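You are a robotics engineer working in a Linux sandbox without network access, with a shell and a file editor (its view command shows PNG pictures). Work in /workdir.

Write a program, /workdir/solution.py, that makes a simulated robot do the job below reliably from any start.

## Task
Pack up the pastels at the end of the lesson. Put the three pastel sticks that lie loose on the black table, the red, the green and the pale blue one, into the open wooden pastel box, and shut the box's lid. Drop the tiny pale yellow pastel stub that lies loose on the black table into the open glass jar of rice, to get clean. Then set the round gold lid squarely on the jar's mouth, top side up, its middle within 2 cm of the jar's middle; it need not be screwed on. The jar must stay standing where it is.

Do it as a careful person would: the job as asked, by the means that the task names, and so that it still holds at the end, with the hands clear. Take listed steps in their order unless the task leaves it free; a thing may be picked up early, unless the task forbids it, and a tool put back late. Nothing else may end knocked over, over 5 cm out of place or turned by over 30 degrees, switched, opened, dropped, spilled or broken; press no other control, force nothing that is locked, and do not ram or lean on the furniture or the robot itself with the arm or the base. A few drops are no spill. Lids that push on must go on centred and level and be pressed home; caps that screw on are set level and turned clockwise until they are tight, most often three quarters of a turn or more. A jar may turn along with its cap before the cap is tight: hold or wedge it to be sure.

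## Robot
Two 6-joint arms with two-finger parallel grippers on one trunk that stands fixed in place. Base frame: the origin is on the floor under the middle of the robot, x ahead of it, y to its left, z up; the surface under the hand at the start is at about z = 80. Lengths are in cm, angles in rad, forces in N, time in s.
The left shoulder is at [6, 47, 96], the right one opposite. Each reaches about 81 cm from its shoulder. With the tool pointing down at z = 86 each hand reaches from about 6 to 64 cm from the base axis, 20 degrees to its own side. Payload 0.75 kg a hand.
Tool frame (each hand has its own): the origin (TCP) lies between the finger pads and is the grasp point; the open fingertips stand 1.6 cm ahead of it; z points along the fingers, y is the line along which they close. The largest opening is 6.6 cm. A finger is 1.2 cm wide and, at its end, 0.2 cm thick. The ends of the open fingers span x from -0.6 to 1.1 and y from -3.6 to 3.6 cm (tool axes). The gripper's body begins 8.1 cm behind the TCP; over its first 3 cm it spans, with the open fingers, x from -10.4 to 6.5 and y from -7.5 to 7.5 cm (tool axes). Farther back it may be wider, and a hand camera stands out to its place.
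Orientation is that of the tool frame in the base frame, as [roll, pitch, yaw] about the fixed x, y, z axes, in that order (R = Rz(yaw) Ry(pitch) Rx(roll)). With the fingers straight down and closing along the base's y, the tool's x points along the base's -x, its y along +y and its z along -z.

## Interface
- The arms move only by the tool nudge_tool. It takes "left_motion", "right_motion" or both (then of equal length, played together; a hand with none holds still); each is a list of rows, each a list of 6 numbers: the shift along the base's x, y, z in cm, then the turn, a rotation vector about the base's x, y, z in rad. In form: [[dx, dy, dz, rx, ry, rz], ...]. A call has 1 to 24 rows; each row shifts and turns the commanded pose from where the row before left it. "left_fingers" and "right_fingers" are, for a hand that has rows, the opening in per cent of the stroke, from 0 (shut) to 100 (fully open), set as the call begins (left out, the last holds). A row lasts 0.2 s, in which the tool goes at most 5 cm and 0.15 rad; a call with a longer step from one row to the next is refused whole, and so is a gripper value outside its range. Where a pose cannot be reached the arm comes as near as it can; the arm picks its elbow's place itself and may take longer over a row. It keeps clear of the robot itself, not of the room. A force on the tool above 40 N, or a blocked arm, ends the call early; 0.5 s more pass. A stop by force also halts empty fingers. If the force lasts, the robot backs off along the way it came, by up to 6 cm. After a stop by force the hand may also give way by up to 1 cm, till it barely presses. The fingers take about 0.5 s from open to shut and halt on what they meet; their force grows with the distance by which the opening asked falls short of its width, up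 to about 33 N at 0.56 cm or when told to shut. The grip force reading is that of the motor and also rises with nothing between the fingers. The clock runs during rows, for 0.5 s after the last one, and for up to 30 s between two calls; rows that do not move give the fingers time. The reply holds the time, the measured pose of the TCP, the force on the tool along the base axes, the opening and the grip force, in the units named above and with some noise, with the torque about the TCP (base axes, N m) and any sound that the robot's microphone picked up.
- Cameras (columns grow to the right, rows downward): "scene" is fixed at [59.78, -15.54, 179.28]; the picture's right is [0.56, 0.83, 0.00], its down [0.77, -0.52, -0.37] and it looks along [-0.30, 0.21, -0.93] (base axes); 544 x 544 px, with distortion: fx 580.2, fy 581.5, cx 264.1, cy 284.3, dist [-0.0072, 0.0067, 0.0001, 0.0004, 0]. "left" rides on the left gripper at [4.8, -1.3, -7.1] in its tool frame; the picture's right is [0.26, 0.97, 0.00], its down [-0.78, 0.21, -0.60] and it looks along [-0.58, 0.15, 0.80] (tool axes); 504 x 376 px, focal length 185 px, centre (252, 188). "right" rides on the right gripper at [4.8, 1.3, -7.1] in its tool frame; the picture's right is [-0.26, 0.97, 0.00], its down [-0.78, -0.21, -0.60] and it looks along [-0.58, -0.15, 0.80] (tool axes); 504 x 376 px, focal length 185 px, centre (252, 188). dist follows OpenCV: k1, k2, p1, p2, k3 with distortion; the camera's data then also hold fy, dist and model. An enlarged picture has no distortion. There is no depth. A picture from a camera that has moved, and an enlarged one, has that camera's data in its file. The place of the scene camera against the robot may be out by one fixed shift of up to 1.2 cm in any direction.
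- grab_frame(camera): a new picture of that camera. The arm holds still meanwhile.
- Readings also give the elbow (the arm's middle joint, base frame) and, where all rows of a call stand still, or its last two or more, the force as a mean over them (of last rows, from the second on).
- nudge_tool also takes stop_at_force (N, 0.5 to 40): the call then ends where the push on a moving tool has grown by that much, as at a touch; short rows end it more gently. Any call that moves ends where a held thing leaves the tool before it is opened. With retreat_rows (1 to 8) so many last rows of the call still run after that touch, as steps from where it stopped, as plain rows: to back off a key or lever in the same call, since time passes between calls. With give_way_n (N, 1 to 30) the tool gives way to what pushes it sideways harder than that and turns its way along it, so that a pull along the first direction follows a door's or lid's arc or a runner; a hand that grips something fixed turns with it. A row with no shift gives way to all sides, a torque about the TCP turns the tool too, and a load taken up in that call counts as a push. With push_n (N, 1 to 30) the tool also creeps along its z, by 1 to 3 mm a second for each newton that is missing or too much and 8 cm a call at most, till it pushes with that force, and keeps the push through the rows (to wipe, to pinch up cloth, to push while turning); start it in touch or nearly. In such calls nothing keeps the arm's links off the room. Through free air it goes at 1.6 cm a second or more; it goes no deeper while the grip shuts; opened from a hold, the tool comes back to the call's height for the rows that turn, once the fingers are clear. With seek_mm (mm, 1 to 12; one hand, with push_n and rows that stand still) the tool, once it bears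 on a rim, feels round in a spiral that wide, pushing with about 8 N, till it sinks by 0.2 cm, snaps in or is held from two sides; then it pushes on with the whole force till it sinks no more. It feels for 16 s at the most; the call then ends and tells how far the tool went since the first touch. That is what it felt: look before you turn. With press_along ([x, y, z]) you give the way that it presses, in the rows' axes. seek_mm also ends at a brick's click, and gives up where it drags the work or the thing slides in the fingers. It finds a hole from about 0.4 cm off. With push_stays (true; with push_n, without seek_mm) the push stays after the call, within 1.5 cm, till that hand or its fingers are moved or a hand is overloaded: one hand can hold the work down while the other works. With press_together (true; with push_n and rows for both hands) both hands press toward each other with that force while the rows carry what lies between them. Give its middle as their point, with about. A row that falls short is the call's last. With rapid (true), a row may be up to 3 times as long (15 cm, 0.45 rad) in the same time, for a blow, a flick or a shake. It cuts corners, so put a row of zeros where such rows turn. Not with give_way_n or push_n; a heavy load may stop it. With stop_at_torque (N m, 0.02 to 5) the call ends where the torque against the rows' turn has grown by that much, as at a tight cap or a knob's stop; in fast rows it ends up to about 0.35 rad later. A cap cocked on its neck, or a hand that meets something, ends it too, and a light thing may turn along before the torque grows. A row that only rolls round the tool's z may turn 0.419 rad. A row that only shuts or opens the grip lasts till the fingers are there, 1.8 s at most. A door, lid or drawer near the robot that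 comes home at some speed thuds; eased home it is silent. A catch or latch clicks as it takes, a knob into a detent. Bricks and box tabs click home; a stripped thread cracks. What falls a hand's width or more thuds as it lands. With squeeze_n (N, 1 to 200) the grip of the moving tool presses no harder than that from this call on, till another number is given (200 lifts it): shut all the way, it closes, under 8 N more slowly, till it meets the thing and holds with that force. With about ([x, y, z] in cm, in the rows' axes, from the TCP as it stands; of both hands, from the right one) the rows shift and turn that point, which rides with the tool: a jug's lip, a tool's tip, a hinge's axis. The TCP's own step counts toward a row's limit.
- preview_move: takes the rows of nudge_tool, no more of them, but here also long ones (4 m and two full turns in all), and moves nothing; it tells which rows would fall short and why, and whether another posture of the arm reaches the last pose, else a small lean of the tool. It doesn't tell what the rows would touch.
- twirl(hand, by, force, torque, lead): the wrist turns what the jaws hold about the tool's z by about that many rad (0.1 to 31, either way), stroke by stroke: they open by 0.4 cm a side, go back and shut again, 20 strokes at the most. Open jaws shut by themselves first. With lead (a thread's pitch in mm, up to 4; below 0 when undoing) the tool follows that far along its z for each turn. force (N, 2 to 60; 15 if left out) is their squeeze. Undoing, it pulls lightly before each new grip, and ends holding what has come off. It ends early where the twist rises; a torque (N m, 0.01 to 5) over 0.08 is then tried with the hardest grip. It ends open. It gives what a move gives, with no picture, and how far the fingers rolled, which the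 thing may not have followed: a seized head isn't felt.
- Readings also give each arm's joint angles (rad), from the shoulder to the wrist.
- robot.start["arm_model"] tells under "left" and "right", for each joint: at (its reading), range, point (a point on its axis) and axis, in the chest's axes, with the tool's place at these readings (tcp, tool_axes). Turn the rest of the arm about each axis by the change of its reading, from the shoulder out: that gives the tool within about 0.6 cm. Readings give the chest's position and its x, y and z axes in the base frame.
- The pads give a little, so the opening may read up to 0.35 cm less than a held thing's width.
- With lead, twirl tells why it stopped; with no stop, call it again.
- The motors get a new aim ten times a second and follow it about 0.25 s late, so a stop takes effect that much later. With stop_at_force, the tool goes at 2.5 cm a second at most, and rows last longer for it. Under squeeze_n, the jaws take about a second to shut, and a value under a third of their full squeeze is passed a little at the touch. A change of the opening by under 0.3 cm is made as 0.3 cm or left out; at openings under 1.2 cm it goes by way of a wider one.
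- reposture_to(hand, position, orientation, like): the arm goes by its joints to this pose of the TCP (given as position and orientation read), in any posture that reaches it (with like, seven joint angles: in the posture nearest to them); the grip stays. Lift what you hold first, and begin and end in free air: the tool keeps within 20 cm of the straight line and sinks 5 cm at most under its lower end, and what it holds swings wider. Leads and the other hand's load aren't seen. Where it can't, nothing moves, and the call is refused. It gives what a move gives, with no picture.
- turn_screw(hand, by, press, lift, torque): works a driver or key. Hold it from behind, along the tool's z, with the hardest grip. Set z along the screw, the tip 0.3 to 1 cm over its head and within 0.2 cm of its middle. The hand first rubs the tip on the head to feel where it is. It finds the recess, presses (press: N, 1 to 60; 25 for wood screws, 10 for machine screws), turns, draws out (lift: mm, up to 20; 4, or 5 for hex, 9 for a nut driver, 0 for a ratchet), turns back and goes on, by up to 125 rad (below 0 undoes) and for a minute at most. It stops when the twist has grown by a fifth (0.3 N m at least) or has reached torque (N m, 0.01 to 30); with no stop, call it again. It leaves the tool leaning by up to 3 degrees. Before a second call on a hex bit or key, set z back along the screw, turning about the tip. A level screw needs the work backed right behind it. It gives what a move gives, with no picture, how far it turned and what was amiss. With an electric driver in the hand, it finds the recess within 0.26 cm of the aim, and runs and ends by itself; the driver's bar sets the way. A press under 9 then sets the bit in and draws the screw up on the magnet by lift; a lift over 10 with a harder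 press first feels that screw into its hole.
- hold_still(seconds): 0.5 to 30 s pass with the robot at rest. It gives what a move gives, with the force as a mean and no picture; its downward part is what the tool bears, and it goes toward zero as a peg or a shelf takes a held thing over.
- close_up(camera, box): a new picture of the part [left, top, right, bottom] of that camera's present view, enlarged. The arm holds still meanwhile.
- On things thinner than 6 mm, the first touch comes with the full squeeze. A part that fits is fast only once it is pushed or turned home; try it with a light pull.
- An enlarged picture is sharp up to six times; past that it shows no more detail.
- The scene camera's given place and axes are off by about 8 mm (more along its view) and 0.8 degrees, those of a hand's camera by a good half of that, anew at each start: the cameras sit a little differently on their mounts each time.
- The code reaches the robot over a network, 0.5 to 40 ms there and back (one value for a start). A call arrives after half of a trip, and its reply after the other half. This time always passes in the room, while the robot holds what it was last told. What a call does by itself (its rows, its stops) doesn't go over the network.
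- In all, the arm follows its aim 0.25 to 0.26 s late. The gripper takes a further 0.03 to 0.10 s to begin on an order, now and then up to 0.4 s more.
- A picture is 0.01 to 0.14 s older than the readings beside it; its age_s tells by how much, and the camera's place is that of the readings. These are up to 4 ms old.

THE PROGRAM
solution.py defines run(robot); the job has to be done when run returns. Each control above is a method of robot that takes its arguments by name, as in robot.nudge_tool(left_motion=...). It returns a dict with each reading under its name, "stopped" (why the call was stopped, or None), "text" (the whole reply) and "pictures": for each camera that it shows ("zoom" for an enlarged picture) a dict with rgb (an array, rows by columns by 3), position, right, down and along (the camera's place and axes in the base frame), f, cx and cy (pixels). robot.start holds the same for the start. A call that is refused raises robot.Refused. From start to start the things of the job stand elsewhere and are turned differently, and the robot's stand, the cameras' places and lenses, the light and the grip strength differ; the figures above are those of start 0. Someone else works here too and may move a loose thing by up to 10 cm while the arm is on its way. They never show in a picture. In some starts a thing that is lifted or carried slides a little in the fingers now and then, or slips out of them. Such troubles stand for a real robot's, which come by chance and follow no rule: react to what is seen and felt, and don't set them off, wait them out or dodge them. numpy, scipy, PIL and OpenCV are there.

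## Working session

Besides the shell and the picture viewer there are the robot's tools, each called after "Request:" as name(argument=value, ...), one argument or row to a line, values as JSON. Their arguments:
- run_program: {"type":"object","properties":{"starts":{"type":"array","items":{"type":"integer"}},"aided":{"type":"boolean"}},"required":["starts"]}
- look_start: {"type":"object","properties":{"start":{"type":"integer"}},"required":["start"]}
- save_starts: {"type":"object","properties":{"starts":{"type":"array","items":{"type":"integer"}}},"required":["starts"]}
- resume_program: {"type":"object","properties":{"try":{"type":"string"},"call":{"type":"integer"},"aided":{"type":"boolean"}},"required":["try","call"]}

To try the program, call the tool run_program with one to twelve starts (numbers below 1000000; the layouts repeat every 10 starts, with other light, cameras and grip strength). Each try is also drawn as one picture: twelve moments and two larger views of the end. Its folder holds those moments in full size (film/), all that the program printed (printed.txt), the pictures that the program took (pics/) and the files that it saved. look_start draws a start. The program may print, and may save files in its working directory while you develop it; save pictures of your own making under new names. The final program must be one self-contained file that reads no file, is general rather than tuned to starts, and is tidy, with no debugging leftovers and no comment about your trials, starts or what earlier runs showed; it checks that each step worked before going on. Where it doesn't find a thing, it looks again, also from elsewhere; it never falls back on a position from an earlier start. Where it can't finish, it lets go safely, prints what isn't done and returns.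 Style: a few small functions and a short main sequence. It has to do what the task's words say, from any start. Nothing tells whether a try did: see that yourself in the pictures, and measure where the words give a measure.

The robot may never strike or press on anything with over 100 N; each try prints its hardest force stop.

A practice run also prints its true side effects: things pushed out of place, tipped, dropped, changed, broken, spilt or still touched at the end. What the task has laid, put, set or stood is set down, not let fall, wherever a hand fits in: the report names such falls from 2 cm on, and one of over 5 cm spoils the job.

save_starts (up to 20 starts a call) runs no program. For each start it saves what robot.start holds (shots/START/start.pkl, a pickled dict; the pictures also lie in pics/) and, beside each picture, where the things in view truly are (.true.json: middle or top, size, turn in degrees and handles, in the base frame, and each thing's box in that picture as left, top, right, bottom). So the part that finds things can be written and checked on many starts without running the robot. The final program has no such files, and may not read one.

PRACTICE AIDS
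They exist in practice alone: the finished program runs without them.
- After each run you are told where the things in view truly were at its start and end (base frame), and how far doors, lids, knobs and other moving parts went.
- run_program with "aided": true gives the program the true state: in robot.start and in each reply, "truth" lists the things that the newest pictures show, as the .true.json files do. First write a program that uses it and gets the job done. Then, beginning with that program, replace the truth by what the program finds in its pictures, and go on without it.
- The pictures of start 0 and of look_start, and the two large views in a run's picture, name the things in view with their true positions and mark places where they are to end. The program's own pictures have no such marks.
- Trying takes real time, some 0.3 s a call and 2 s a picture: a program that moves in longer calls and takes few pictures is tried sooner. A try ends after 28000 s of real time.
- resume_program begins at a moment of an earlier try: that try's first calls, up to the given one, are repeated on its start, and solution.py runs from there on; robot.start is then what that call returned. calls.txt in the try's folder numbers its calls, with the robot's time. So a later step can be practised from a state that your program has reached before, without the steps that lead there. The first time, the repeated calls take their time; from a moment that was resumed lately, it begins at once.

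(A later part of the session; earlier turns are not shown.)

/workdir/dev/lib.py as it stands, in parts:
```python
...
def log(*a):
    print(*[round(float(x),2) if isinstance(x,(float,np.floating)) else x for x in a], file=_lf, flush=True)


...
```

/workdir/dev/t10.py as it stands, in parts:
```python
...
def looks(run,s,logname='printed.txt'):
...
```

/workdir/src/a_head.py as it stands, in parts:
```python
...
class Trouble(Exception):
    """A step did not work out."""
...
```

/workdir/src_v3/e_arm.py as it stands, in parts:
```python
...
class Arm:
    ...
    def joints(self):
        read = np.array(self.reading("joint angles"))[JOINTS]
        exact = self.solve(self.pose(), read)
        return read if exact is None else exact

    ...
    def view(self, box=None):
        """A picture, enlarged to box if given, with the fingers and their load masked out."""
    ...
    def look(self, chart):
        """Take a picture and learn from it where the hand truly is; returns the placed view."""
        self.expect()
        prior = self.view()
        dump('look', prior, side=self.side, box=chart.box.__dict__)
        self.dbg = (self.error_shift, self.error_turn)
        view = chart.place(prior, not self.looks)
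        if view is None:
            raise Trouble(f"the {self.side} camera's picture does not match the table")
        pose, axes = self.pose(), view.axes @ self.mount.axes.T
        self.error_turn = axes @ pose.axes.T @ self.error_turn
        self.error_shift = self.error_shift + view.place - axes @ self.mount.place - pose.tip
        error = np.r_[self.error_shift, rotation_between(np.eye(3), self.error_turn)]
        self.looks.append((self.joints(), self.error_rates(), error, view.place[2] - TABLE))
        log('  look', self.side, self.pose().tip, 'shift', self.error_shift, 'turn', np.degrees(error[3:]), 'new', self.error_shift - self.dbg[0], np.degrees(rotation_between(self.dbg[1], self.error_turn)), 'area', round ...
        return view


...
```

```bash
cd /workdir; cat src/f_scene.py src/g_find.py
```

```text
# ---------------------------------------------------------------- the scene

class Scene:
    """The fixed camera, its height put right by the box's known size, and the map that it gives."""

    def __init__(self, robot):
        self.robot, self.whole = robot, View(take_picture(robot, "scene"))
        rough = rough_box(self.whole)
        _, scale, _ = fit_box(self.zoom(rough.origin, 17), rough)
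        place = at_height(self.whole.place, TABLE + (self.whole.place[2] - TABLE) / scale)
        self.whole, self.box_views = self.whole.moved(place, self.whole.axes), []

    def zoom(self, centre, half):
        """An enlarged view of what lies within half of centre."""
        return View(take_picture(self.robot, "scene", zoom_box(self.whole, centre, half)), self.whole.place)

    def find_open_box(self):
        """Measure the box and see which of its slots are empty; None if it does not show open."""
        rough = rough_box(View(take_picture(self.robot, "scene"), self.whole.place))
        view = self.zoom(rough.origin, 17)
        box, scale, support = fit_box(view, rough)
        log('box', box.origin, box.yaw, 'cam', view.place, scale, support)
        if support < 0.5:
            return None
        box.empty = [slot for slot in SLOTS if slot_looks(view, box, slot)[0]]
        self.box_views.append((view, box))
        dump('box', view, box=box.__dict__)
        return box

    def survey(self, box):
        """Enlarged views of the table around the box."""
        views = [self.zoom(box.to_world([x, y, 0]), 17) for x in (-12, 9) for y in (-36, -12, 12, 36)]
        for v in views: dump('tile', v, box=box.__dict__)
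        return views

# ---------------------------------------------------------------- finding things

Find = namedtuple("Find", "doubt centre yaw")
Pastel = namedtuple("Pastel", "length tint")

PASTELS = {"red stick": Pastel(5.35, (0.95, -0.28)), "green stick": Pastel(5.3, (-0.4, -0.67)),
           "blue stick": Pastel(3.8, (-0.15, 0.03)), "stub": Pastel(2.05, (0.04, -0.16))}
STICKS = ("red stick", "green stick", "blue stick")
SLOTS = list(itertools.product((-1, 1), range(-3, 4)))


def disc(radius, cell=CELL):
    return cv2.getStructuringElement(cv2.MORPH_ELLIPSE, (2 * int(radius / cell) + 1,) * 2)


def tint_of(colours):
    """How much redder and bluer than green these colours are on the whole."""
    level = np.log(colours.reshape(-1, 3).mean(0) + 10)
    return level[[0, 2]] - level[1]


def open_table(box, ground):
    x, y, _ = np.moveaxis(box.to_local(ground), -1, 0)
    return (x > -19) & ((abs(x) > BOX_HALF[0]) | (abs(y) > BOX_HALF[1]))


def surest(finds, limit):
    return min((find for find in finds if find.doubt < limit), key=lambda find: find.doubt, default=None)


def pastel_finds(view, box):
    """Small bright things on the dark table, each with the name of the pastel that it is most like."""
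    ground = view.ground(TABLE + PASTEL_RADIUS)
    rgb, seen = view.sample(ground)
    level = blur(np.log(rgb.max(2) + 10), 1)
    contrast = cv2.morphologyEx(level, cv2.MORPH_TOPHAT, disc(1.3))
    hidden, table = cv2.dilate(np.uint8(~seen), disc(0.15)) > 0, open_table(box, ground)
    for rank, threshold in enumerate((0.4, 0.6, 0.85)):
        mask = cv2.morphologyEx(np.uint8(table & (contrast > threshold)), cv2.MORPH_OPEN, disc(0.35))
        count, labels, stats, _ = cv2.connectedComponentsWithStats(mask)
        for i in range(1, count):
            spot = labels == i
            if 1.5 < stats[i, cv2.CC_STAT_AREA] * CELL ** 2 < 13 and not hidden[spot].any():
                around = cv2.dilate(np.uint8(spot), disc(0.9)) > cv2.dilate(np.uint8(spot), disc(0.3))
                lift = np.median(level[spot]) - level[around & table & seen]
                faint = np.square([min(0, np.median(lift) - 0.7) / 0.15, np.mean(lift < 0.3) / 0.06, rank * 0.7]).sum()
                name, find = likest_pastel(view, ground[spot], tint_of(rgb[spot]))
                yield name, find._replace(doubt=find.doubt + faint)


def likest_pastel(view, points, tint):
    """Which pastel would best cover these points in the view with this tint, and how it would lie."""
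    centre, spread = points.mean(0), np.cov(points[:, :2].T)
    slant = (centre - view.place)[:2] / (view.place - centre)[2]
    ways = np.linalg.eigh(spread - 0.13 * np.outer(slant, slant))[1]
    variances, slant, doubts = np.diag(ways.T @ spread @ ways), abs(slant @ ways), {}
    for name, pastel in PASTELS.items():
        size = [1.45 * np.hypot(1, slant[0]), pastel.length + 1.1 * (np.hypot(1, 1.3 * slant[1]) - 1)]
        doubts[name] = np.square([(np.sqrt(12 * variances) - size) / ([0.2, 0.25] + 0.15 * slant),
                                  (tint - pastel.tint) / (0.1 + 0.12 * np.abs(pastel.tint).max())]).sum()
    name = min(doubts, key=doubts.get)
    return name, Find(doubts[name], centre, np.degrees(np.arctan2(*ways[::-1, 1])))


def circles(profile):
    """Level circles about the origin, counter-clockwise, one for each (radius, height)."""
    angles = np.linspace(0, 2 * np.pi, 48)
    return np.array([np.c_[radius * np.cos(angles), radius * np.sin(angles), 0 * angles + z] for radius, z in profile])


def fit_level(view, profile, near, span, signed=False):
    """Slide level circles onto edges within span of a point."""
    rims = circles(profile) + near[2] * UP
    best, support = fit_edges([view], lambda tries: rims + np.insert(tries, 2, 0, axis=1)[:, None, None],
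                              near[:2], [span] * 2, max(31, int(25 * span)), signed, 1.3)
    return Find(1 - support, at_height(best, near[2]), 0.0)


def fit_circles(view, profile, start, ways, steps, coarse=3.0):
    """The middle and tilt of circles, searched from start along these ways; and the fit's quality."""
    rims = circles(profile)

    def outline(tries):
        places = start + tries @ ways
        return rims @ Rotation.from_rotvec(-places[:, 3:]).as_matrix()[:, None] + places[:, None, None, :3]

    best, support = fit_edges([view], outline, np.zeros(len(ways)), np.ones(len(ways)), steps, coarse=coarse)
    return start + best @ ways, support


def fit_neck(view, near, span):
    """The middle of the band round the jar's neck, whose size in the view gives its height; or None."""
    centre = fit_level(view, NECK, at_height(near, TABLE + BAND_HEIGHT), span).centre
    ways = np.array([[0.4, 0, 0], [0, 0.4, 0], 0.7 * (centre - view.place) / (centre - view.place)[2]])
    fit, support = fit_circles(view, NECK, np.r_[centre, 0, 0, 0], np.c_[ways, 0 * ways], 21, 1.3)
    log('  seen jar', fit[:3] - near, support)
    return Find(1 - support, fit[:3], 0.0) if support > 0.33 else None


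def fit_lid(view, near):
    """The middle of the lid's smooth top near that point, or None; and its tilt in degrees."""
    flat = fit_circles(view, LID_TOP, np.r_[near, 0, 0, 0], np.diag([2.0, 2.0, 0.8, 0, 0, 0])[:3], 31)
    tilted = fit_circles(view, LID_TOP, flat[0], np.diag([0.4, 0.4, 0.3, 0.22, 0.22, 0])[:5], 7)
    fit, support = tilted if tilted[1] > flat[1] + 0.03 else flat
    level = blur(np.log(view.rgb.mean(2) + 10), 1)
    grain = view.sample(fit[:3] + circles([(r, 0) for r in np.arange(0.3, 2.5, 0.05)]), abs(level - blur(level, 4)))[0]
    log('LID', fit[:3] - near, np.degrees(fit[3:]), support, np.percentile(grain, 95))
    seen = support > 0.45 and np.percentile(grain, 95) < 0.12
    return Find(1 - support, fit[:3], 0.0) if seen else None, np.degrees(np.linalg.norm(fit[3:]))


def round_spots(view, box, z, grainy):
    """The middles of bright discs of a lid's size that are grainy, or else smooth."""
    cell = 0.12
    ground = view.ground(z, cell)
    rgb, seen = view.sample(ground)
    level, usable = np.log(rgb[..., :2].mean(2) + 10), seen & open_table(box, ground)
    grain = cv2.medianBlur(blur(abs(level - blur(level, 1.5)), 1), 5)
    marked = usable & (blur(level, 2) > np.percentile(level[seen], 25) + 0.5) & ((grain > 0.025) == grainy)
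    inner, outer = np.float32(disc(2.5, cell)), np.float32(disc(5.0, cell))
    cv2.circle(outer, (len(outer) // 2,) * 2, int(3.5 / cell), 0, -1)
    score = np.subtract(*(cv2.filter2D(np.float32(marked), -1, kernel / kernel.sum()) for kernel in (inner, outer)))
    score = blur(score, 3)
    peaks = (score > 0.5) & (score == cv2.dilate(score, disc(3, cell)))
    view.dbg = score[peaks]
    return ground[peaks]


def find_thing(name, views, box):
    """Where the thing stands on the table, or None."""
    if name == "lid":
        return surest((fit_level(view, [(LID_RADIUS - 0.03, 0)], spot, 0.9, signed=True)
                       for view in views for spot in round_spots(view, box, TABLE + LID_HEIGHT, False)), 0.35)
    if name == "jar":
        return surest((fit_level(view, NECK, at_height(spot, TABLE + BAND_HEIGHT), 2.4)
                       for view in views for spot in round_spots(view, box, TABLE + RICE_HEIGHT, True)), 0.56)
    return surest((find for view in views for kind, find in pastel_finds(view, box) if kind == name), 11)


def stub_in_rice(view, jar):
    """Whether a smooth bright thing lies on the grains in the jar."""
    ground = patch(jar + (RICE_HEIGHT + PASTEL_RADIUS - BAND_HEIGHT) * UP, 4, 0.05)
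    rgb, seen = view.sample(ground)
    level = np.log(rgb.mean(2) + 10)
    grain = blur(abs(level - blur(level, 2.5)), 4)
    rice = seen & (np.linalg.norm((ground - jar)[..., :2], axis=-1) < 2.9)
    bright = rice & (blur(level, 4) > np.median(level[rice]) - 0.1)
    view.dbg = grain[bright].min() / np.median(grain[rice])
    return grain[bright].min() < 0.22 * np.median(grain[rice])


def stick_in_box(before, now, pastel):
    """Where a stick of this kind has come to lie in the box between two (view, box) pairs, or None."""
    local = lattice(np.arange(-10, 9, CELL), np.arange(-15, 15, CELL), [BOX_HEIGHT])[:, :, 0]

    def marks(view, box):
        level = np.log(view.sample(box.to_world(local))[0] + 10)
        off = np.linalg.norm(blur(level[..., ::2] - level[..., 1:2], 1) - pastel.tint, axis=-1)
        smooth = blur(abs(level - blur(level, 1.2)).mean(2), 1.2) < 0.025
        bright = level.max(2) > np.percentile(level.max(2), 60)
        return np.float32(smooth & bright & (off < 0.2 + 0.4 * np.abs(pastel.tint).max()))

    new, box, finds = marks(*now) - marks(*before), now[1], []
    for yaw in range(0, 180, 6):
        core = (abs(patch(0, 3, CELL) @ turn("z", yaw))[..., :2] < [pastel.length / 2 - 0.3, 0.35]).all(-1)
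        cover = cv2.filter2D(new, -1, core / core.sum())
        finds.append(Find(1 - cover.max(), box.to_world(local.reshape(-1, 3)[cover.argmax()]), box.yaw + yaw))
    log('in box', surest(finds, 9))
    return surest(finds, 0.55)


def slot_looks(view, box, slot):
    """Whether a slot shows its dusty floor rather than a smooth stick, and its tint."""
    strip = lattice(np.arange(-1.0, 1.0, 0.06), np.arange(-0.3, 0.3, 0.06), [PASTEL_RADIUS])[:, :, 0]
    rgb = view.sample(box.slot_floor(slot) + strip @ box.axes.T)[0]
    level = np.log(rgb.mean(2) + 10)
    grain = np.median(abs(level - cv2.blur(level, (1, 9))).mean(1))
    view.dbg = grain
    return grain > 0.025, tint_of(rgb)
```

```bash
cd /workdir; cat src/h_job.py
```

```text
# ---------------------------------------------------------------- taking things

Grasp = namedtuple("Grasp", "name arm pitch heading opening end_heading")
Handling = namedtuple("Handling", "half depth force openings pitches")

UPRIGHT_FIRST = (0, 15, -15, 25, -25, 35)
HANDLING = {name: Handling((pastel.length / 2, 0.73, 0.68), 0.15, 12, (3.2, 2.7, 2.3), (25, 35, 15, -15, 0, -25))
            for name, pastel in PASTELS.items()}
HANDLING["stub"] = HANDLING["stub"]._replace(pitches=UPRIGHT_FIRST)
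HANDLING["lid"] = Handling((3.05, 3.05, 0.75), 0.4, 20, (FULL_OPENING,), UPRIGHT_FIRST)


def holding_pose(name, foot, heading, pitch):
    """The pose in which the fingers hold a thing that rests on the point foot."""
    return Pose(foot + (HANDLING[name].depth + 0.5 * abs(np.sin(np.radians(pitch)))) * UP, facing(heading, pitch))


def hovering(pose, height):
    """Above a pose, and so far back that the camera has the place between the fingers in view."""
    return Pose(pose.tip + height * (UP + min(0, pose.axes[2, 0]) * np.cross(pose.axes[:, 1], UP)), pose.axes)


def foot_of(name, find):
    return find.centre - (LID_HEIGHT if name == "lid" else PASTEL_RADIUS) * UP


def outline_of(name, find):
    """Points on the outside of a thing."""
    half = np.array(HANDLING[name].half)
    points = solid(*np.c_[-half, half], step=0.7)
    if name == "lid":
        points = circles([(LID_RADIUS, -half[2]), (LID_RADIUS, half[2])]).reshape(-1, 3)
    return points @ turn("z", find.yaw).T + foot_of(name, find) + half[2] * UP


def crowding(pose, points, obstacles, wanted):
    """A cost for having less room than is wanted."""
    room = clearance(pose, points, obstacles) / wanted
    return 12 * max(0, 1 - room) if room > 0.1 else np.inf


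class Table:
    """The arms, the box, the map, and where each loose thing was last seen."""

    def __init__(self, robot):
        self.robot, self.arms = robot, {side: Arm(robot, side) for side in SIDES}
        self.busy, self.grasp, self.things, self.taken_at, self.stub_dropped = None, None, {}, {}, False
        for rest in ([24, 42, 109], [22, 30, 112]):
            for arm in self.arms.values():
                arm.finger_views.append(arm.finger_view())
                arm.rest = Pose(np.multiply(rest, [1.0, SIDES[arm.side], 1.0]), facing(0))
                arm.move(arm.rest, step=4)
                arm.finger_views.append(arm.finger_view())
            self.scene = Scene(robot)
            self.box = self.scene.find_open_box()
            if self.box and len(self.box.empty) >= len(STICKS):
                break
        else:
            raise Trouble("the open pastel box is not to be seen")
        self.take_stock()
        tints = {slot: slot_looks(*self.scene.box_views[0], slot)[1] for slot in self.box.empty}
        self.slots = dict(zip(STICKS, min(itertools.permutations(tints, len(STICKS)), key=lambda slots: sum(
            np.linalg.norm(tints[slot] - PASTELS[name].tint) for slot, name in zip(slots, STICKS)))))
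        log('slots', self.slots)

    def take_stock(self):
        views, jar = self.scene.survey(self.box), self.things.get("jar")
        self.chart = Map(self.box, views)
        self.things = {name: find_thing(name, views, self.box) for name in [*HANDLING, "jar"]}
        self.things["jar"] = self.things["jar"] or jar
        for k, v in self.things.items(): log('found', k, v and self.box.to_local(v.centre), v and v.yaw, v and v.doubt)

    def recover(self):
        """Back off, see whether the hand still holds its thing, and look the table over afresh."""
        arm = self.busy
        if arm:
            arm.send([[0, 0, 1.5, 0, 0, 0]] * 3 + [[0] * 6] * 3)
            if arm.opening() < 1:
                arm.load, self.grasp = [], None
        self.park()
        self.box.opening = 0
        self.box = self.scene.find_open_box() or self.box
        self.take_stock()

    def lost(self, name):
        """Whether a thing was taken up and is now neither in hand nor on the table."""
        return name in self.taken_at and self.grasp is None and self.things[name] is None

    def locate(self, name):
        """Where a thing lies; if the fixed camera did not show it, the hands' cameras go and look."""
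        for y, x in itertools.product((-36, -18, 0, 18, 36), (-12, 5)):
            spot = self.box.to_world([x, y, 0])
            arm, pose = self.arms["left" if spot[1] > 0 else "right"], Pose(spot + [-3, 0, 19], facing(0))
            if self.things[name] is None and self.effort(arm, pose) < np.inf:
                self.use(arm).travel(pose, self.obstacles())
                arm.look(self.chart)
                self.things[name] = find_thing(name, [arm.close_up(spot, 13)], self.box)
                log('search', name, x, y, self.things[name])
        if self.things[name] is None:
            raise Trouble(f"the {name} is not to be seen")
        return self.things[name]

    def obstacles(self, without=None):
        """Distance functions of all known solids, except for one thing and what that rests on."""
        box, reach = self.box, COVER_LENGTH / 2 + 0.3
        solids = [block(box.origin, box.axes, [*BOX_HALF, BOX_HEIGHT]),
                  block(box.cover_point(box.opening, reach, 0, COVER_THICKNESS / 2),
                        box.axes @ turn("y", box.opening), [reach, BOX_HALF[1], COVER_THICKNESS / 2])]
        for name, find in self.things.items():
            if find and name in PASTELS:
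                solids.append(block(find.centre, turn("z", find.yaw), HANDLING[name].half))
            elif find:
                solids.append(post(find.centre, JAR_RADIUS, JAR_HEIGHT) if name == "jar"
                              else post(find.centre, LID_RADIUS, find.centre[2] - TABLE))
        if self.things.get(without) is None:
            return solids
        inside = foot_of(without, self.things[without]) + (0.5 if self.on_table(without) else -0.5) * UP
        return [distance for distance in solids if min(distance(np.array([inside, inside + UP]))) > 0]

    def on_table(self, name):
        return foot_of(name, self.things[name])[2] < TABLE + 0.1

    def park(self):
        if self.busy:
            self.busy.travel(self.busy.rest, self.obstacles())
        self.busy = None

    def use(self, arm):
        """Get the other arm out of the way; on first use, find out where this one truly is."""
        if arm is not self.busy:
            self.park()
        self.busy = arm
        if not arm.looks:
            arm.travel(Pose(self.box.to_world([-7, 27 * SIDES[arm.side], 19]), facing(0)), self.obstacles())
            if arm.finger_views:
                arm.calibrate()
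            arm.look(self.chart)
        return arm

    def look_at_box(self):
        if not self.chart.shows_box(self.busy.look(self.chart)):
            raise Trouble("the box is not where it was seen")

    def look_for(self, name):
        """Where the busy hand's camera sees the thing now, or None."""
        arm, expected = self.busy, self.things[name]
        if name == "lid" and not self.on_table(name):
            return fit_lid(arm.close_up(expected.centre, 7), expected.centre)[0]
        whole = arm.look(self.chart)
        if not self.on_table(name):
            return expected
        near = arm.close_up(expected.centre, 7)
        dump(name, near, box=self.box.__dict__, name=name, expected=tuple(expected))
        dump('whole', whole, box=self.box.__dict__, name=name, expected=tuple(expected))
        find = find_thing(name, [near], self.box) or find_thing(name, [whole], self.box)
        log('  seen', name, *((find.centre - expected.centre, find.yaw, find.doubt) if find else ['NONE']))
        return find

    def effort(self, arm, pose, without=None):
        """A cost for holding the hand in this pose and above it."""
        poses = [pose, hovering(pose, 5)]
        strain = max(map(arm.strain, poses))
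        if strain > 30:
            return np.inf
        return strain + max(crowding(pose, hand_points(3), self.obstacles(without), 1.8) for pose in poses)

    def plan(self, name, foot, end_headings):
        """The easiest way to take a thing such that the same hand can bring it to the point foot."""
        find, handling, others = self.things[name], HANDLING[name], self.obstacles(name)
        headings = find.yaw + np.arange(0, 360, {"lid": 15, "stub": 90}.get(name, 180))
        best = (np.inf, None)
        for arm, (rank, pitch) in itertools.product(self.arms.values(), enumerate(handling.pitches)):
            end_cost, end_heading = min((self.effort(arm, holding_pose(name, foot, h, pitch), name), h)
                                        for h in end_headings)
            for heading in headings if end_cost + rank < best[0] else []:
                pose = holding_pose(name, foot_of(name, find), heading, pitch)
                endwise = name == "stub" and abs(np.sin(np.radians(heading - find.yaw))) > 0.5
                effort = end_cost + rank + 2 * endwise + self.effort(arm, pose, name)
                for opening in handling.openings if effort < best[0] else []:
                    cost = effort + 2 * (max(handling.openings) - opening)
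                    cost += crowding(pose, finger_points(opening + 0.6 * endwise), others, 0.6)
                    if cost < best[0]:
                        best = (cost, Grasp(name, arm, pitch, heading, opening + 0.6 * endwise, end_heading))
        if best[1] is None:
            raise Trouble(f"no hand can get at the {name}")
        log('plan', name, best[1].arm.side, *best[1][2:], 'cost', best[0])
        return best[1]

    def approach(self, name, grasp):
        """Close in on the thing, looking at each stop; the pose to take it in, or None if it has moved."""
        arm, before, heading = self.use(grasp.arm), self.things[name], grasp.heading
        arm.grip(grasp.opening)
        arm.travel(hovering(holding_pose(name, foot_of(name, before), heading, grasp.pitch), 6), self.obstacles())
        for first in (True, False):
            self.things[name] = find = self.look_for(name) or (None if first else before)
            if find is None:
                raise Trouble(f"the {name} is not where it was seen")
            twist = (find.yaw - before.yaw + 90) % 180 - 90
            if np.linalg.norm(find.centre - before.centre) > 1 or abs(twist) > 30:
                return None
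            before, heading = find, heading + twist
            pose = holding_pose(name, foot_of(name, find), heading, grasp.pitch)
            arm.move(hovering(pose, 3.0), within=0.3) if first else arm.move(raised(pose, 1.6), within=0.13)
        return pose

    def pick(self, name, foot, end_headings):
        """Take a thing up, unless it is in hand already; returns the grasp that holds it."""
        if self.grasp:
            self.use(self.grasp.arm)
            return self.grasp
        self.locate(name)
        for _ in range(4):
            grasp = self.plan(name, foot, end_headings)
            pose = self.approach(name, grasp)
            if pose:
                break
        else:
            raise Trouble(f"the {name} does not keep its place")
        arm, outline = grasp.arm, outline_of(name, self.things[name])
        if arm.lower(pose) > (0.45 if self.on_table(name) else 1.0):
            raise Trouble(f"the fingers do not get down beside the {name}")
        arm.grip(0, HANDLING[name].force)
        if not 2 * HANDLING[name].half[1] - 0.5 < arm.opening() < grasp.opening - 0.25:
            arm.grip(grasp.opening)
            raise Trouble(f"the fingers missed the {name}")
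        arm.load, self.things[name] = [(outline - arm.pose().tip) @ arm.pose().axes], None
        self.grasp, self.taken_at[name] = grasp, pose
        dump('gripped', arm.close_up(arm.pose().tip, 5), pose=tuple(arm.pose()), name=name, box=self.box.__dict__)
        arm.move(raised(pose, 3.5))
        return grasp

    def release(self, extra):
        """Open the fingers by so much and go up."""
        arm, self.grasp = self.busy, None
        arm.load = []
        arm.grip(arm.opening() + extra)
        arm.move(raised(arm.pose(), 5))

    def clear_hands(self):
        """Put back whatever is still in hand, and park."""
        if self.grasp:
            pose = self.taken_at[self.grasp.name]
            self.use(self.grasp.arm).travel(raised(pose, 3), self.obstacles())
            self.busy.lower(pose)
            self.release(0.7)
        self.park()
```

```bash
cd /workdir; cat src/i_steps.py src/z_main.py; cat buildf.sh; cat dev/m5.py; ls runs | tail -30
```

```text
# ---------------------------------------------------------------- the steps

HEADINGS = np.arange(0, 360, 30)


def fell_into_box(table, name):
    """Whether a lost stick lies within the box's walls; if it lies on one, its place is noted."""
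    box, slots = table.box, table.slots
    find = stick_in_box(table.scene.box_views[0], table.scene.box_views[-1], PASTELS[name])
    if find is None:
        return slots[name] not in box.empty
    if (abs(box.to_local(outline_of(name, find)))[:, :2] > BOX_HALF - BOX_WALL + 0.3).any():
        table.things[name] = find
        return False
    for later in STICKS[STICKS.index(name) + 1:]:
        if np.linalg.norm(find.centre - box.slot_floor(slots[later])) < 4.5:
            slots[later], slots[name] = slots[name], slots[later]
    return True


def pack_stick(table, name):
    if table.box.opening < 60:
        raise Trouble("the box does not stand open")
    if table.lost(name) and fell_into_box(table, name):
        return
    box, slot = table.box, table.slots[name]
    grasp = table.pick(name, box.slot_floor(slot), [box.yaw, box.yaw + 180])
    arm, pose = grasp.arm, holding_pose(name, box.slot_floor(slot), grasp.end_heading, grasp.pitch)
    arm.travel(raised(pose, 3.4), table.obstacles())
    table.look_at_box()
    arm.move(raised(pose, 1.9), within=0.15)
    arm.look(table.chart)
    dump('held', arm.close_up(arm.pose().tip, 5), pose=tuple(arm.pose()), name=name, box=box.__dict__)
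    arm.move(raised(pose, 1.3), within=0.13)
    arm.lower(pose)
    table.release(0.55)
    arm.look(table.chart)
    view = arm.close_up(box.slot_floor(slot), 6)
    dump('slot', view, box=box.__dict__, slot=slot, name=name)
    log('LOOKS', slot_looks(view, box, slot), 1000 * view.dbg)
    if slot_looks(view, box, slot)[0]:
        raise Trouble(f"the {name} does not show in its slot")
    box.empty = [other for other in box.empty if other != slot]


def straddling(box, opening, side, gap):
    """The pose in which the fingers reach round the cover's left edge, which rests on the lower one."""
    tilt = np.interp(opening, [10, 70], [35, 0])
    axes = box.axes @ turn("y", opening) @ turn("z", 10) @ turn("x", tilt) @ [[-1, 0, 0], [0, 0, -1], [0, -1, 0]]
    return Pose(box.cover_point(opening, 14.5, side, 0) - gap / 2 * axes[:, 1], axes)


def lower_cover(table):
    """Draw the cover forward between the loose fingers, let it down on the lower one and slip that out."""
    box, arm, wide, narrow = table.box, table.use(table.arms["left"]), FULL_OPENING, 3.0
    start = box.opening - 10
    arm.grip(wide)
    arm.travel(straddling(box, start, 18, wide), table.obstacles())
    table.look_at_box()
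    arm.move(straddling(box, start, 17, wide), within=0.3)
    try:
        arm.move(straddling(box, start, 11.1, wide), step=1.0)
        for gap, openings in ((narrow, (85, 70, 55)), (wide, (45, 30, 15))):
            arm.grip(gap)
            for box.opening in openings:
                arm.move(straddling(box, box.opening, 11.1, gap), step=1.0)
        with contextlib.suppress(Trouble):
            arm.look(table.chart)
        arm.move(straddling(box, 8, 11.8, wide), step=0.5, within=0.25)
        arm.move(straddling(box, 3, 12.1, wide), step=0.4)
        arm.move(straddling(box, 1.5, 15.5, wide), step=0.4)
    except Trouble:
        arm.grip(wide)
        arm.send([[*box.axes[:, 1].tolist(), 0, 0, 0]] * 7)
        raise
    box.opening = 0
    arm.move(raised(straddling(box, 1.5, 17, wide), 5))


def shut_box(table):
    if table.box.opening > 60:
        lower_cover(table)
    box, arm = table.box, table.use(table.arms["left"])
    top = Pose(box.cover_point(0, 15, 5, COVER_THICKNESS), facing(box.yaw - 45))
    arm.grip(0)
    arm.travel(raised(top, 4), table.obstacles())
    arm.look(table.chart)
    arm.move(raised(top, 1), within=0.2)
    ajar = arm.lower(raised(top, -1.5)) - 1.5
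    log('AJAR', ajar)
    arm.move(raised(top, 5))
    if ajar > 0.35:
        raise Trouble("the box's lid stands ajar")


def mouth(table, height=0.0):
    return table.locate("jar").centre + (JAR_HEIGHT - BAND_HEIGHT + height) * UP


def measure_jar(table, span):
    """Measure the jar's neck from where the busy hand is; returns the view."""
    view = table.busy.close_up(table.things["jar"].centre, 6)
    dump('jar', view, box=table.box.__dict__, expected=tuple(table.things["jar"]), pose=tuple(table.busy.pose()))
    find = fit_neck(view, table.things["jar"].centre, span)
    if find is None:
        raise Trouble("the jar is not where it was seen")
    table.things["jar"] = find
    return view


def sight_jar(table):
    """Hold the thing just beyond the jar, so that the camera sees the neck past it, and measure that."""
    name, arm, pitch, _, _, heading = table.grasp
    beyond_jar = (3.0 - 0.05 * pitch) * turn("z", heading)[:, 0]
    arm.travel(holding_pose(name, mouth(table, 3.0) + beyond_jar, heading, pitch), table.obstacles())
    measure_jar(table, 1.5)
    arm.move(holding_pose(name, mouth(table, 1.8) + beyond_jar, heading, pitch), within=0.25)
    measure_jar(table, 0.4)


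def face_jar(table, back):
    """Bring the camera of the handiest empty hand above the jar, so far behind its axis."""
    def pose(arm, heading, pitch):
        axes = facing(heading, pitch)
        return Pose(mouth(table, 13) - back * turn("z", heading)[:, 0] - axes @ arm.mount.place, axes)

    now = table.busy.pose().axes if table.busy else facing(0)
    way = min(itertools.product(table.arms.values(), HEADINGS, (0, -15, -25)), key=lambda way: (
        table.effort(way[0], pose(*way)) + 5 * (way[0] is not table.busy)
        + np.linalg.norm(rotation_between(now, facing(*way[1:])))))
    log('  face_jar', way[0].side, *way[1:])
    arm = table.use(way[0])
    arm.grip(FULL_OPENING)
    arm.travel(pose(*way), table.obstacles())


def rice_shows_stub(table):
    face_jar(table, 1.2)
    view = measure_jar(table, 1.5)
    dump('rice', view, jar=table.things['jar'].centre)
    log('INRICE', stub_in_rice(view, table.things["jar"].centre), view.dbg)
    return stub_in_rice(view, table.things["jar"].centre)


def drop_stub(table):
    if table.lost("stub") and (table.stub_dropped or rice_shows_stub(table)):
        return
    _, arm, pitch, _, _, heading = table.pick("stub", mouth(table), HEADINGS)
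    sight_jar(table)
    arm.move(holding_pose("stub", mouth(table, 1.0), heading, pitch), within=0.25)
    if arm.lower(holding_pose("stub", mouth(table, -0.8), heading, pitch)) > 0.5:
        raise Trouble("the stub does not go into the jar's mouth")
    table.release(0.7)
    table.stub_dropped = True
    if not rice_shows_stub(table):
        raise Trouble("the stub does not show in the rice")


def lid_in_hand(table):
    """The middle of the held lid's top and its tilt, as a rotation vector."""
    arm, here = table.busy, table.busy.pose()
    view, across, ahead = arm.close_up(here.tip, 5), here.axes[:, 1], np.cross(here.axes[:, 1], UP)
    view.clear[:] = 1
    dump('held', view, pose=tuple(arm.pose()), name='lid', jar=table.things['jar'].centre, box=table.box.__dict__)
    top = here.tip + (LID_HEIGHT + 0.2) * UP - holding_pose("lid", np.zeros(3), 0, table.grasp.pitch).tip
    ways = block_diag([0.8 * ahead, 0.8 * UP], [0.3 * across, 0.18 * ahead])
    fit, support = max((fit_circles(view, LID_TOP, np.r_[top, 0, 0, 0], ways[:count], steps)
                        for count, steps in ((3, 23), (4, 13))), key=lambda option: option[1])
    log('INHAND', fit[:3] - top, np.degrees(fit[3:]), support, 'to mouth', fit[:3] - mouth(table), truth_gap())
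    if support < 0.4:
        raise Trouble("the lid does not show in the fingers")
    return fit[:3], fit[3:]


def seat_lid(table):
    """Lower the held lid, level, over the jar's neck. Where it catches, it tips to the side that it is off to."""
    arm, offset = table.busy, np.zeros(3)
    for _ in range(5):
        sight_jar(table)
        (top, tilt), here = lid_in_hand(table), arm.pose()
        level = Rotation.from_rotvec(-tilt).as_matrix()
        on_rim = Pose(mouth(table, LID_HEIGHT) + offset + level @ (here.tip - top), level @ here.axes)
        arm.move(raised(on_rim, 1.2))
        arm.expect()
        arm.move(raised(on_rim, 0.8), within=0.12)
        arm.move(raised(on_rim, 0.35), within=0.07)
        lid_in_hand(table)  # dbg
        arm.lower(raised(on_rim, -LID_SEAT - 0.15))
        top, tilt = lid_in_hand(table)
        log('SEAT', offset, top[2] - mouth(table, LID_HEIGHT - LID_SEAT)[2], np.degrees(np.linalg.norm(tilt)))
        if top[2] < mouth(table, LID_HEIGHT - LID_SEAT + 0.3)[2] and np.linalg.norm(tilt) < np.radians(6):
            return
        arm.move(raised(on_rim, 2.0))
        offset = 0.7 * offset - 0.13 * np.cross(tilt, UP) / (np.linalg.norm(tilt) + 1e-3)
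    raise Trouble("the lid does not go on the jar")


def jar_is_capped(table):
    """Whether the lid shows level on the jar; if it lies askew there, its place is noted."""
    face_jar(table, 8.0)
    view = table.busy.close_up(mouth(table), 7)
    dump('capped', view, jar=table.things['jar'].centre)
    find, tilt = fit_lid(view, mouth(table, 1.0))
    if find and tilt > 7:
        table.things["lid"] = find
    return find is not None and tilt <= 7


def cap_jar(table):
    if table.lost("lid") and jar_is_capped(table):
        return
    table.pick("lid", mouth(table), HEADINGS)
    seat_lid(table)
    table.release(1)
    if not jar_is_capped(table):
        raise Trouble("the lid does not show level on the jar")


# ---------------------------------------------------------------- the job

def attempt(table, step, *names):
    """Do a step, looking the table over after each mishap; if it cannot be done, empty the hands."""
    for count in range(4):
        try:
            if count:
                table.recover()
            step(table, *names)
            return True
        except (Trouble, table.robot.Refused) as trouble:
            print(f"Trouble: {trouble}")
            log("TROUBLE", trouble)
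    with contextlib.suppress(Trouble, table.robot.Refused):
        table.recover()
        table.clear_hands()
    return False


def run(robot):
    try:
        table = Table(robot)
    except (Trouble, robot.Refused) as trouble:
        print(f"Nothing is done: {trouble}")
        return
    done = {f"{name} in the box": attempt(table, pack_stick, name) for name in STICKS}
    done["box shut"] = all(done.values()) and attempt(table, shut_box)
    done["stub in the rice"] = attempt(table, drop_stub)
    done["lid on the jar"] = done["stub in the rice"] and attempt(table, cap_jar)
    done["hands clear"] = attempt(table, Table.clear_hands)
    print("All done." if all(done.values()) else "Not done: " + ", ".join(part for part in done if not done[part]))
#!/bin/bash
cd /workdir; ./build.sh >/dev/null; cat dev/lib.py src/z_main.py $1 > solution.py; python3 -c "import ast;ast.parse(open('solution.py').read())" && wc -l solution.py

# practice harness: fakes mishaps
import random
_run = run
def run(robot):
    seed = int(abs(robot.start['left_position'][0] * 1000 + robot.start['pictures']['scene']['position'][0] * 100))
    rnd = random.Random(seed)
    plan = {n: rnd.choice(MODES[n]) for n in MODES}
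    log('FAKE plan', plan); print('fake', plan)
    state = {'name': None, 'rows': 0}
    pick0, send0, stock0 = Table.pick, Arm.send, Table.take_stock
    def pick(self, name, foot, ends):
        mode = plan.get(name)
        if mode == 'move' and self.things[name]:
            plan[name] = None
            for _ in range(50):
                a, d = rnd.uniform(0, 6.28), rnd.uniform(2, 10)
                c = self.things[name].centre + [d * np.cos(a), d * np.sin(a), 0]
                if min(o(c[None])[0] for o in self.obstacles(name)) > 4.5 and self.box.to_local(c)[0] > -17: break
            log('FAKE move', name, c - self.things[name].centre)
            self.things[name] = self.things[name]._replace(centre=c, yaw=self.things[name].yaw + (0 if name == 'lid' else rnd.uniform(-40, 40)))
        if mode == 'hide':
            plan[name] = None; self.things[name] = None
        g = pick0(self, name, foot, ends)
        state.update(name=name, foot=foot, table=self)
        if plan.get(name) == 'drop': state['at'] = rnd.choice([rnd.uniform(0.15, 0.6), rnd.uniform(0.6, 1.0)])
        return g
    def send(self, rows, **options):
        name = state['name']
        if name and plan.get(name) in ('drop', 'late') and self.load and not options:
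            d = np.linalg.norm((self.pose().tip - state['foot'])[:2])
            if plan[name] == 'drop' and len(rows) > 6:
                plan[name] = None
                send0(self, rows[:max(1, int(len(rows) * state['at']))])
            elif plan[name] == 'late' and d < 0.6 and self.pose().tip[2] - state['foot'][2] < 4.5:
                plan[name] = None
            else:
                return send0(self, rows, **options)
            log('FAKE drop', name, state['table'].box.to_local(self.pose().tip))
            w = self.opening()
            send0(self, [[0] * 6] * 3, **{f'{self.side}_fingers': min(100, 100 * (w + 0.8) / 6.6)})
            send0(self, [[0] * 6] * 2, **{f'{self.side}_fingers': 0})
            return 'the held thing left the tool'
        return send0(self, rows, **options)
    Table.pick, Arm.send = pick, send
    _run(robot)
MODES = {'red stick': ['drop', 'late', 'move', 'hide'], 'green stick': ['drop', 'drop', 'late', 'move'], 'blue stick': ['drop', 'late', 'move', 'drop'],
         'stub': ['drop', 'late', 'move', 'hide'], 'lid': ['move', 'late', 'hide', 'move']}
018_start886
019_start40
019_start41
019_start42
019_start43
019_start44
019_start45
020_start46
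020_start47
020_start48
020_start49
020_start50
020_start51
021_start2000
021_start2111
021_start2222
021_start2333
021_start2444
021_start2555
021_start2666
021_start2777
021_start2888
021_start2999
021_start3103
021_start3209
022_start3209
023_start2000
023_start2222
023_start2444
023_start3209
```

```bash
cd /workdir; python3 - <<'EOF'
p='src/e_arm.py'
s=open(p).read()
old='''        if view is None:
            raise Trouble(f"the {self.side} camera's picture does not match the table")
'''
new='''        if view is None:
            if self.looks and np.linalg.norm(self.looks[-1][0] - self.joints()) < 0.4:
                log('  look FAILED, keeping prior')
                return prior
            raise Trouble(f"the {self.side} camera's picture does not match the table")
'''
assert old in s
s=s.replace(old,new)
s=s.replace('''        """Take a picture and learn from it where the hand truly is; returns the placed view."""''','''        """Learn from a picture where the hand truly is, or keep to a look close by; returns the placed view."""''')
open(p,'w').write(s)
EOF
./buildf.sh dev/m5.py
```

```text
1484 solution.py
```

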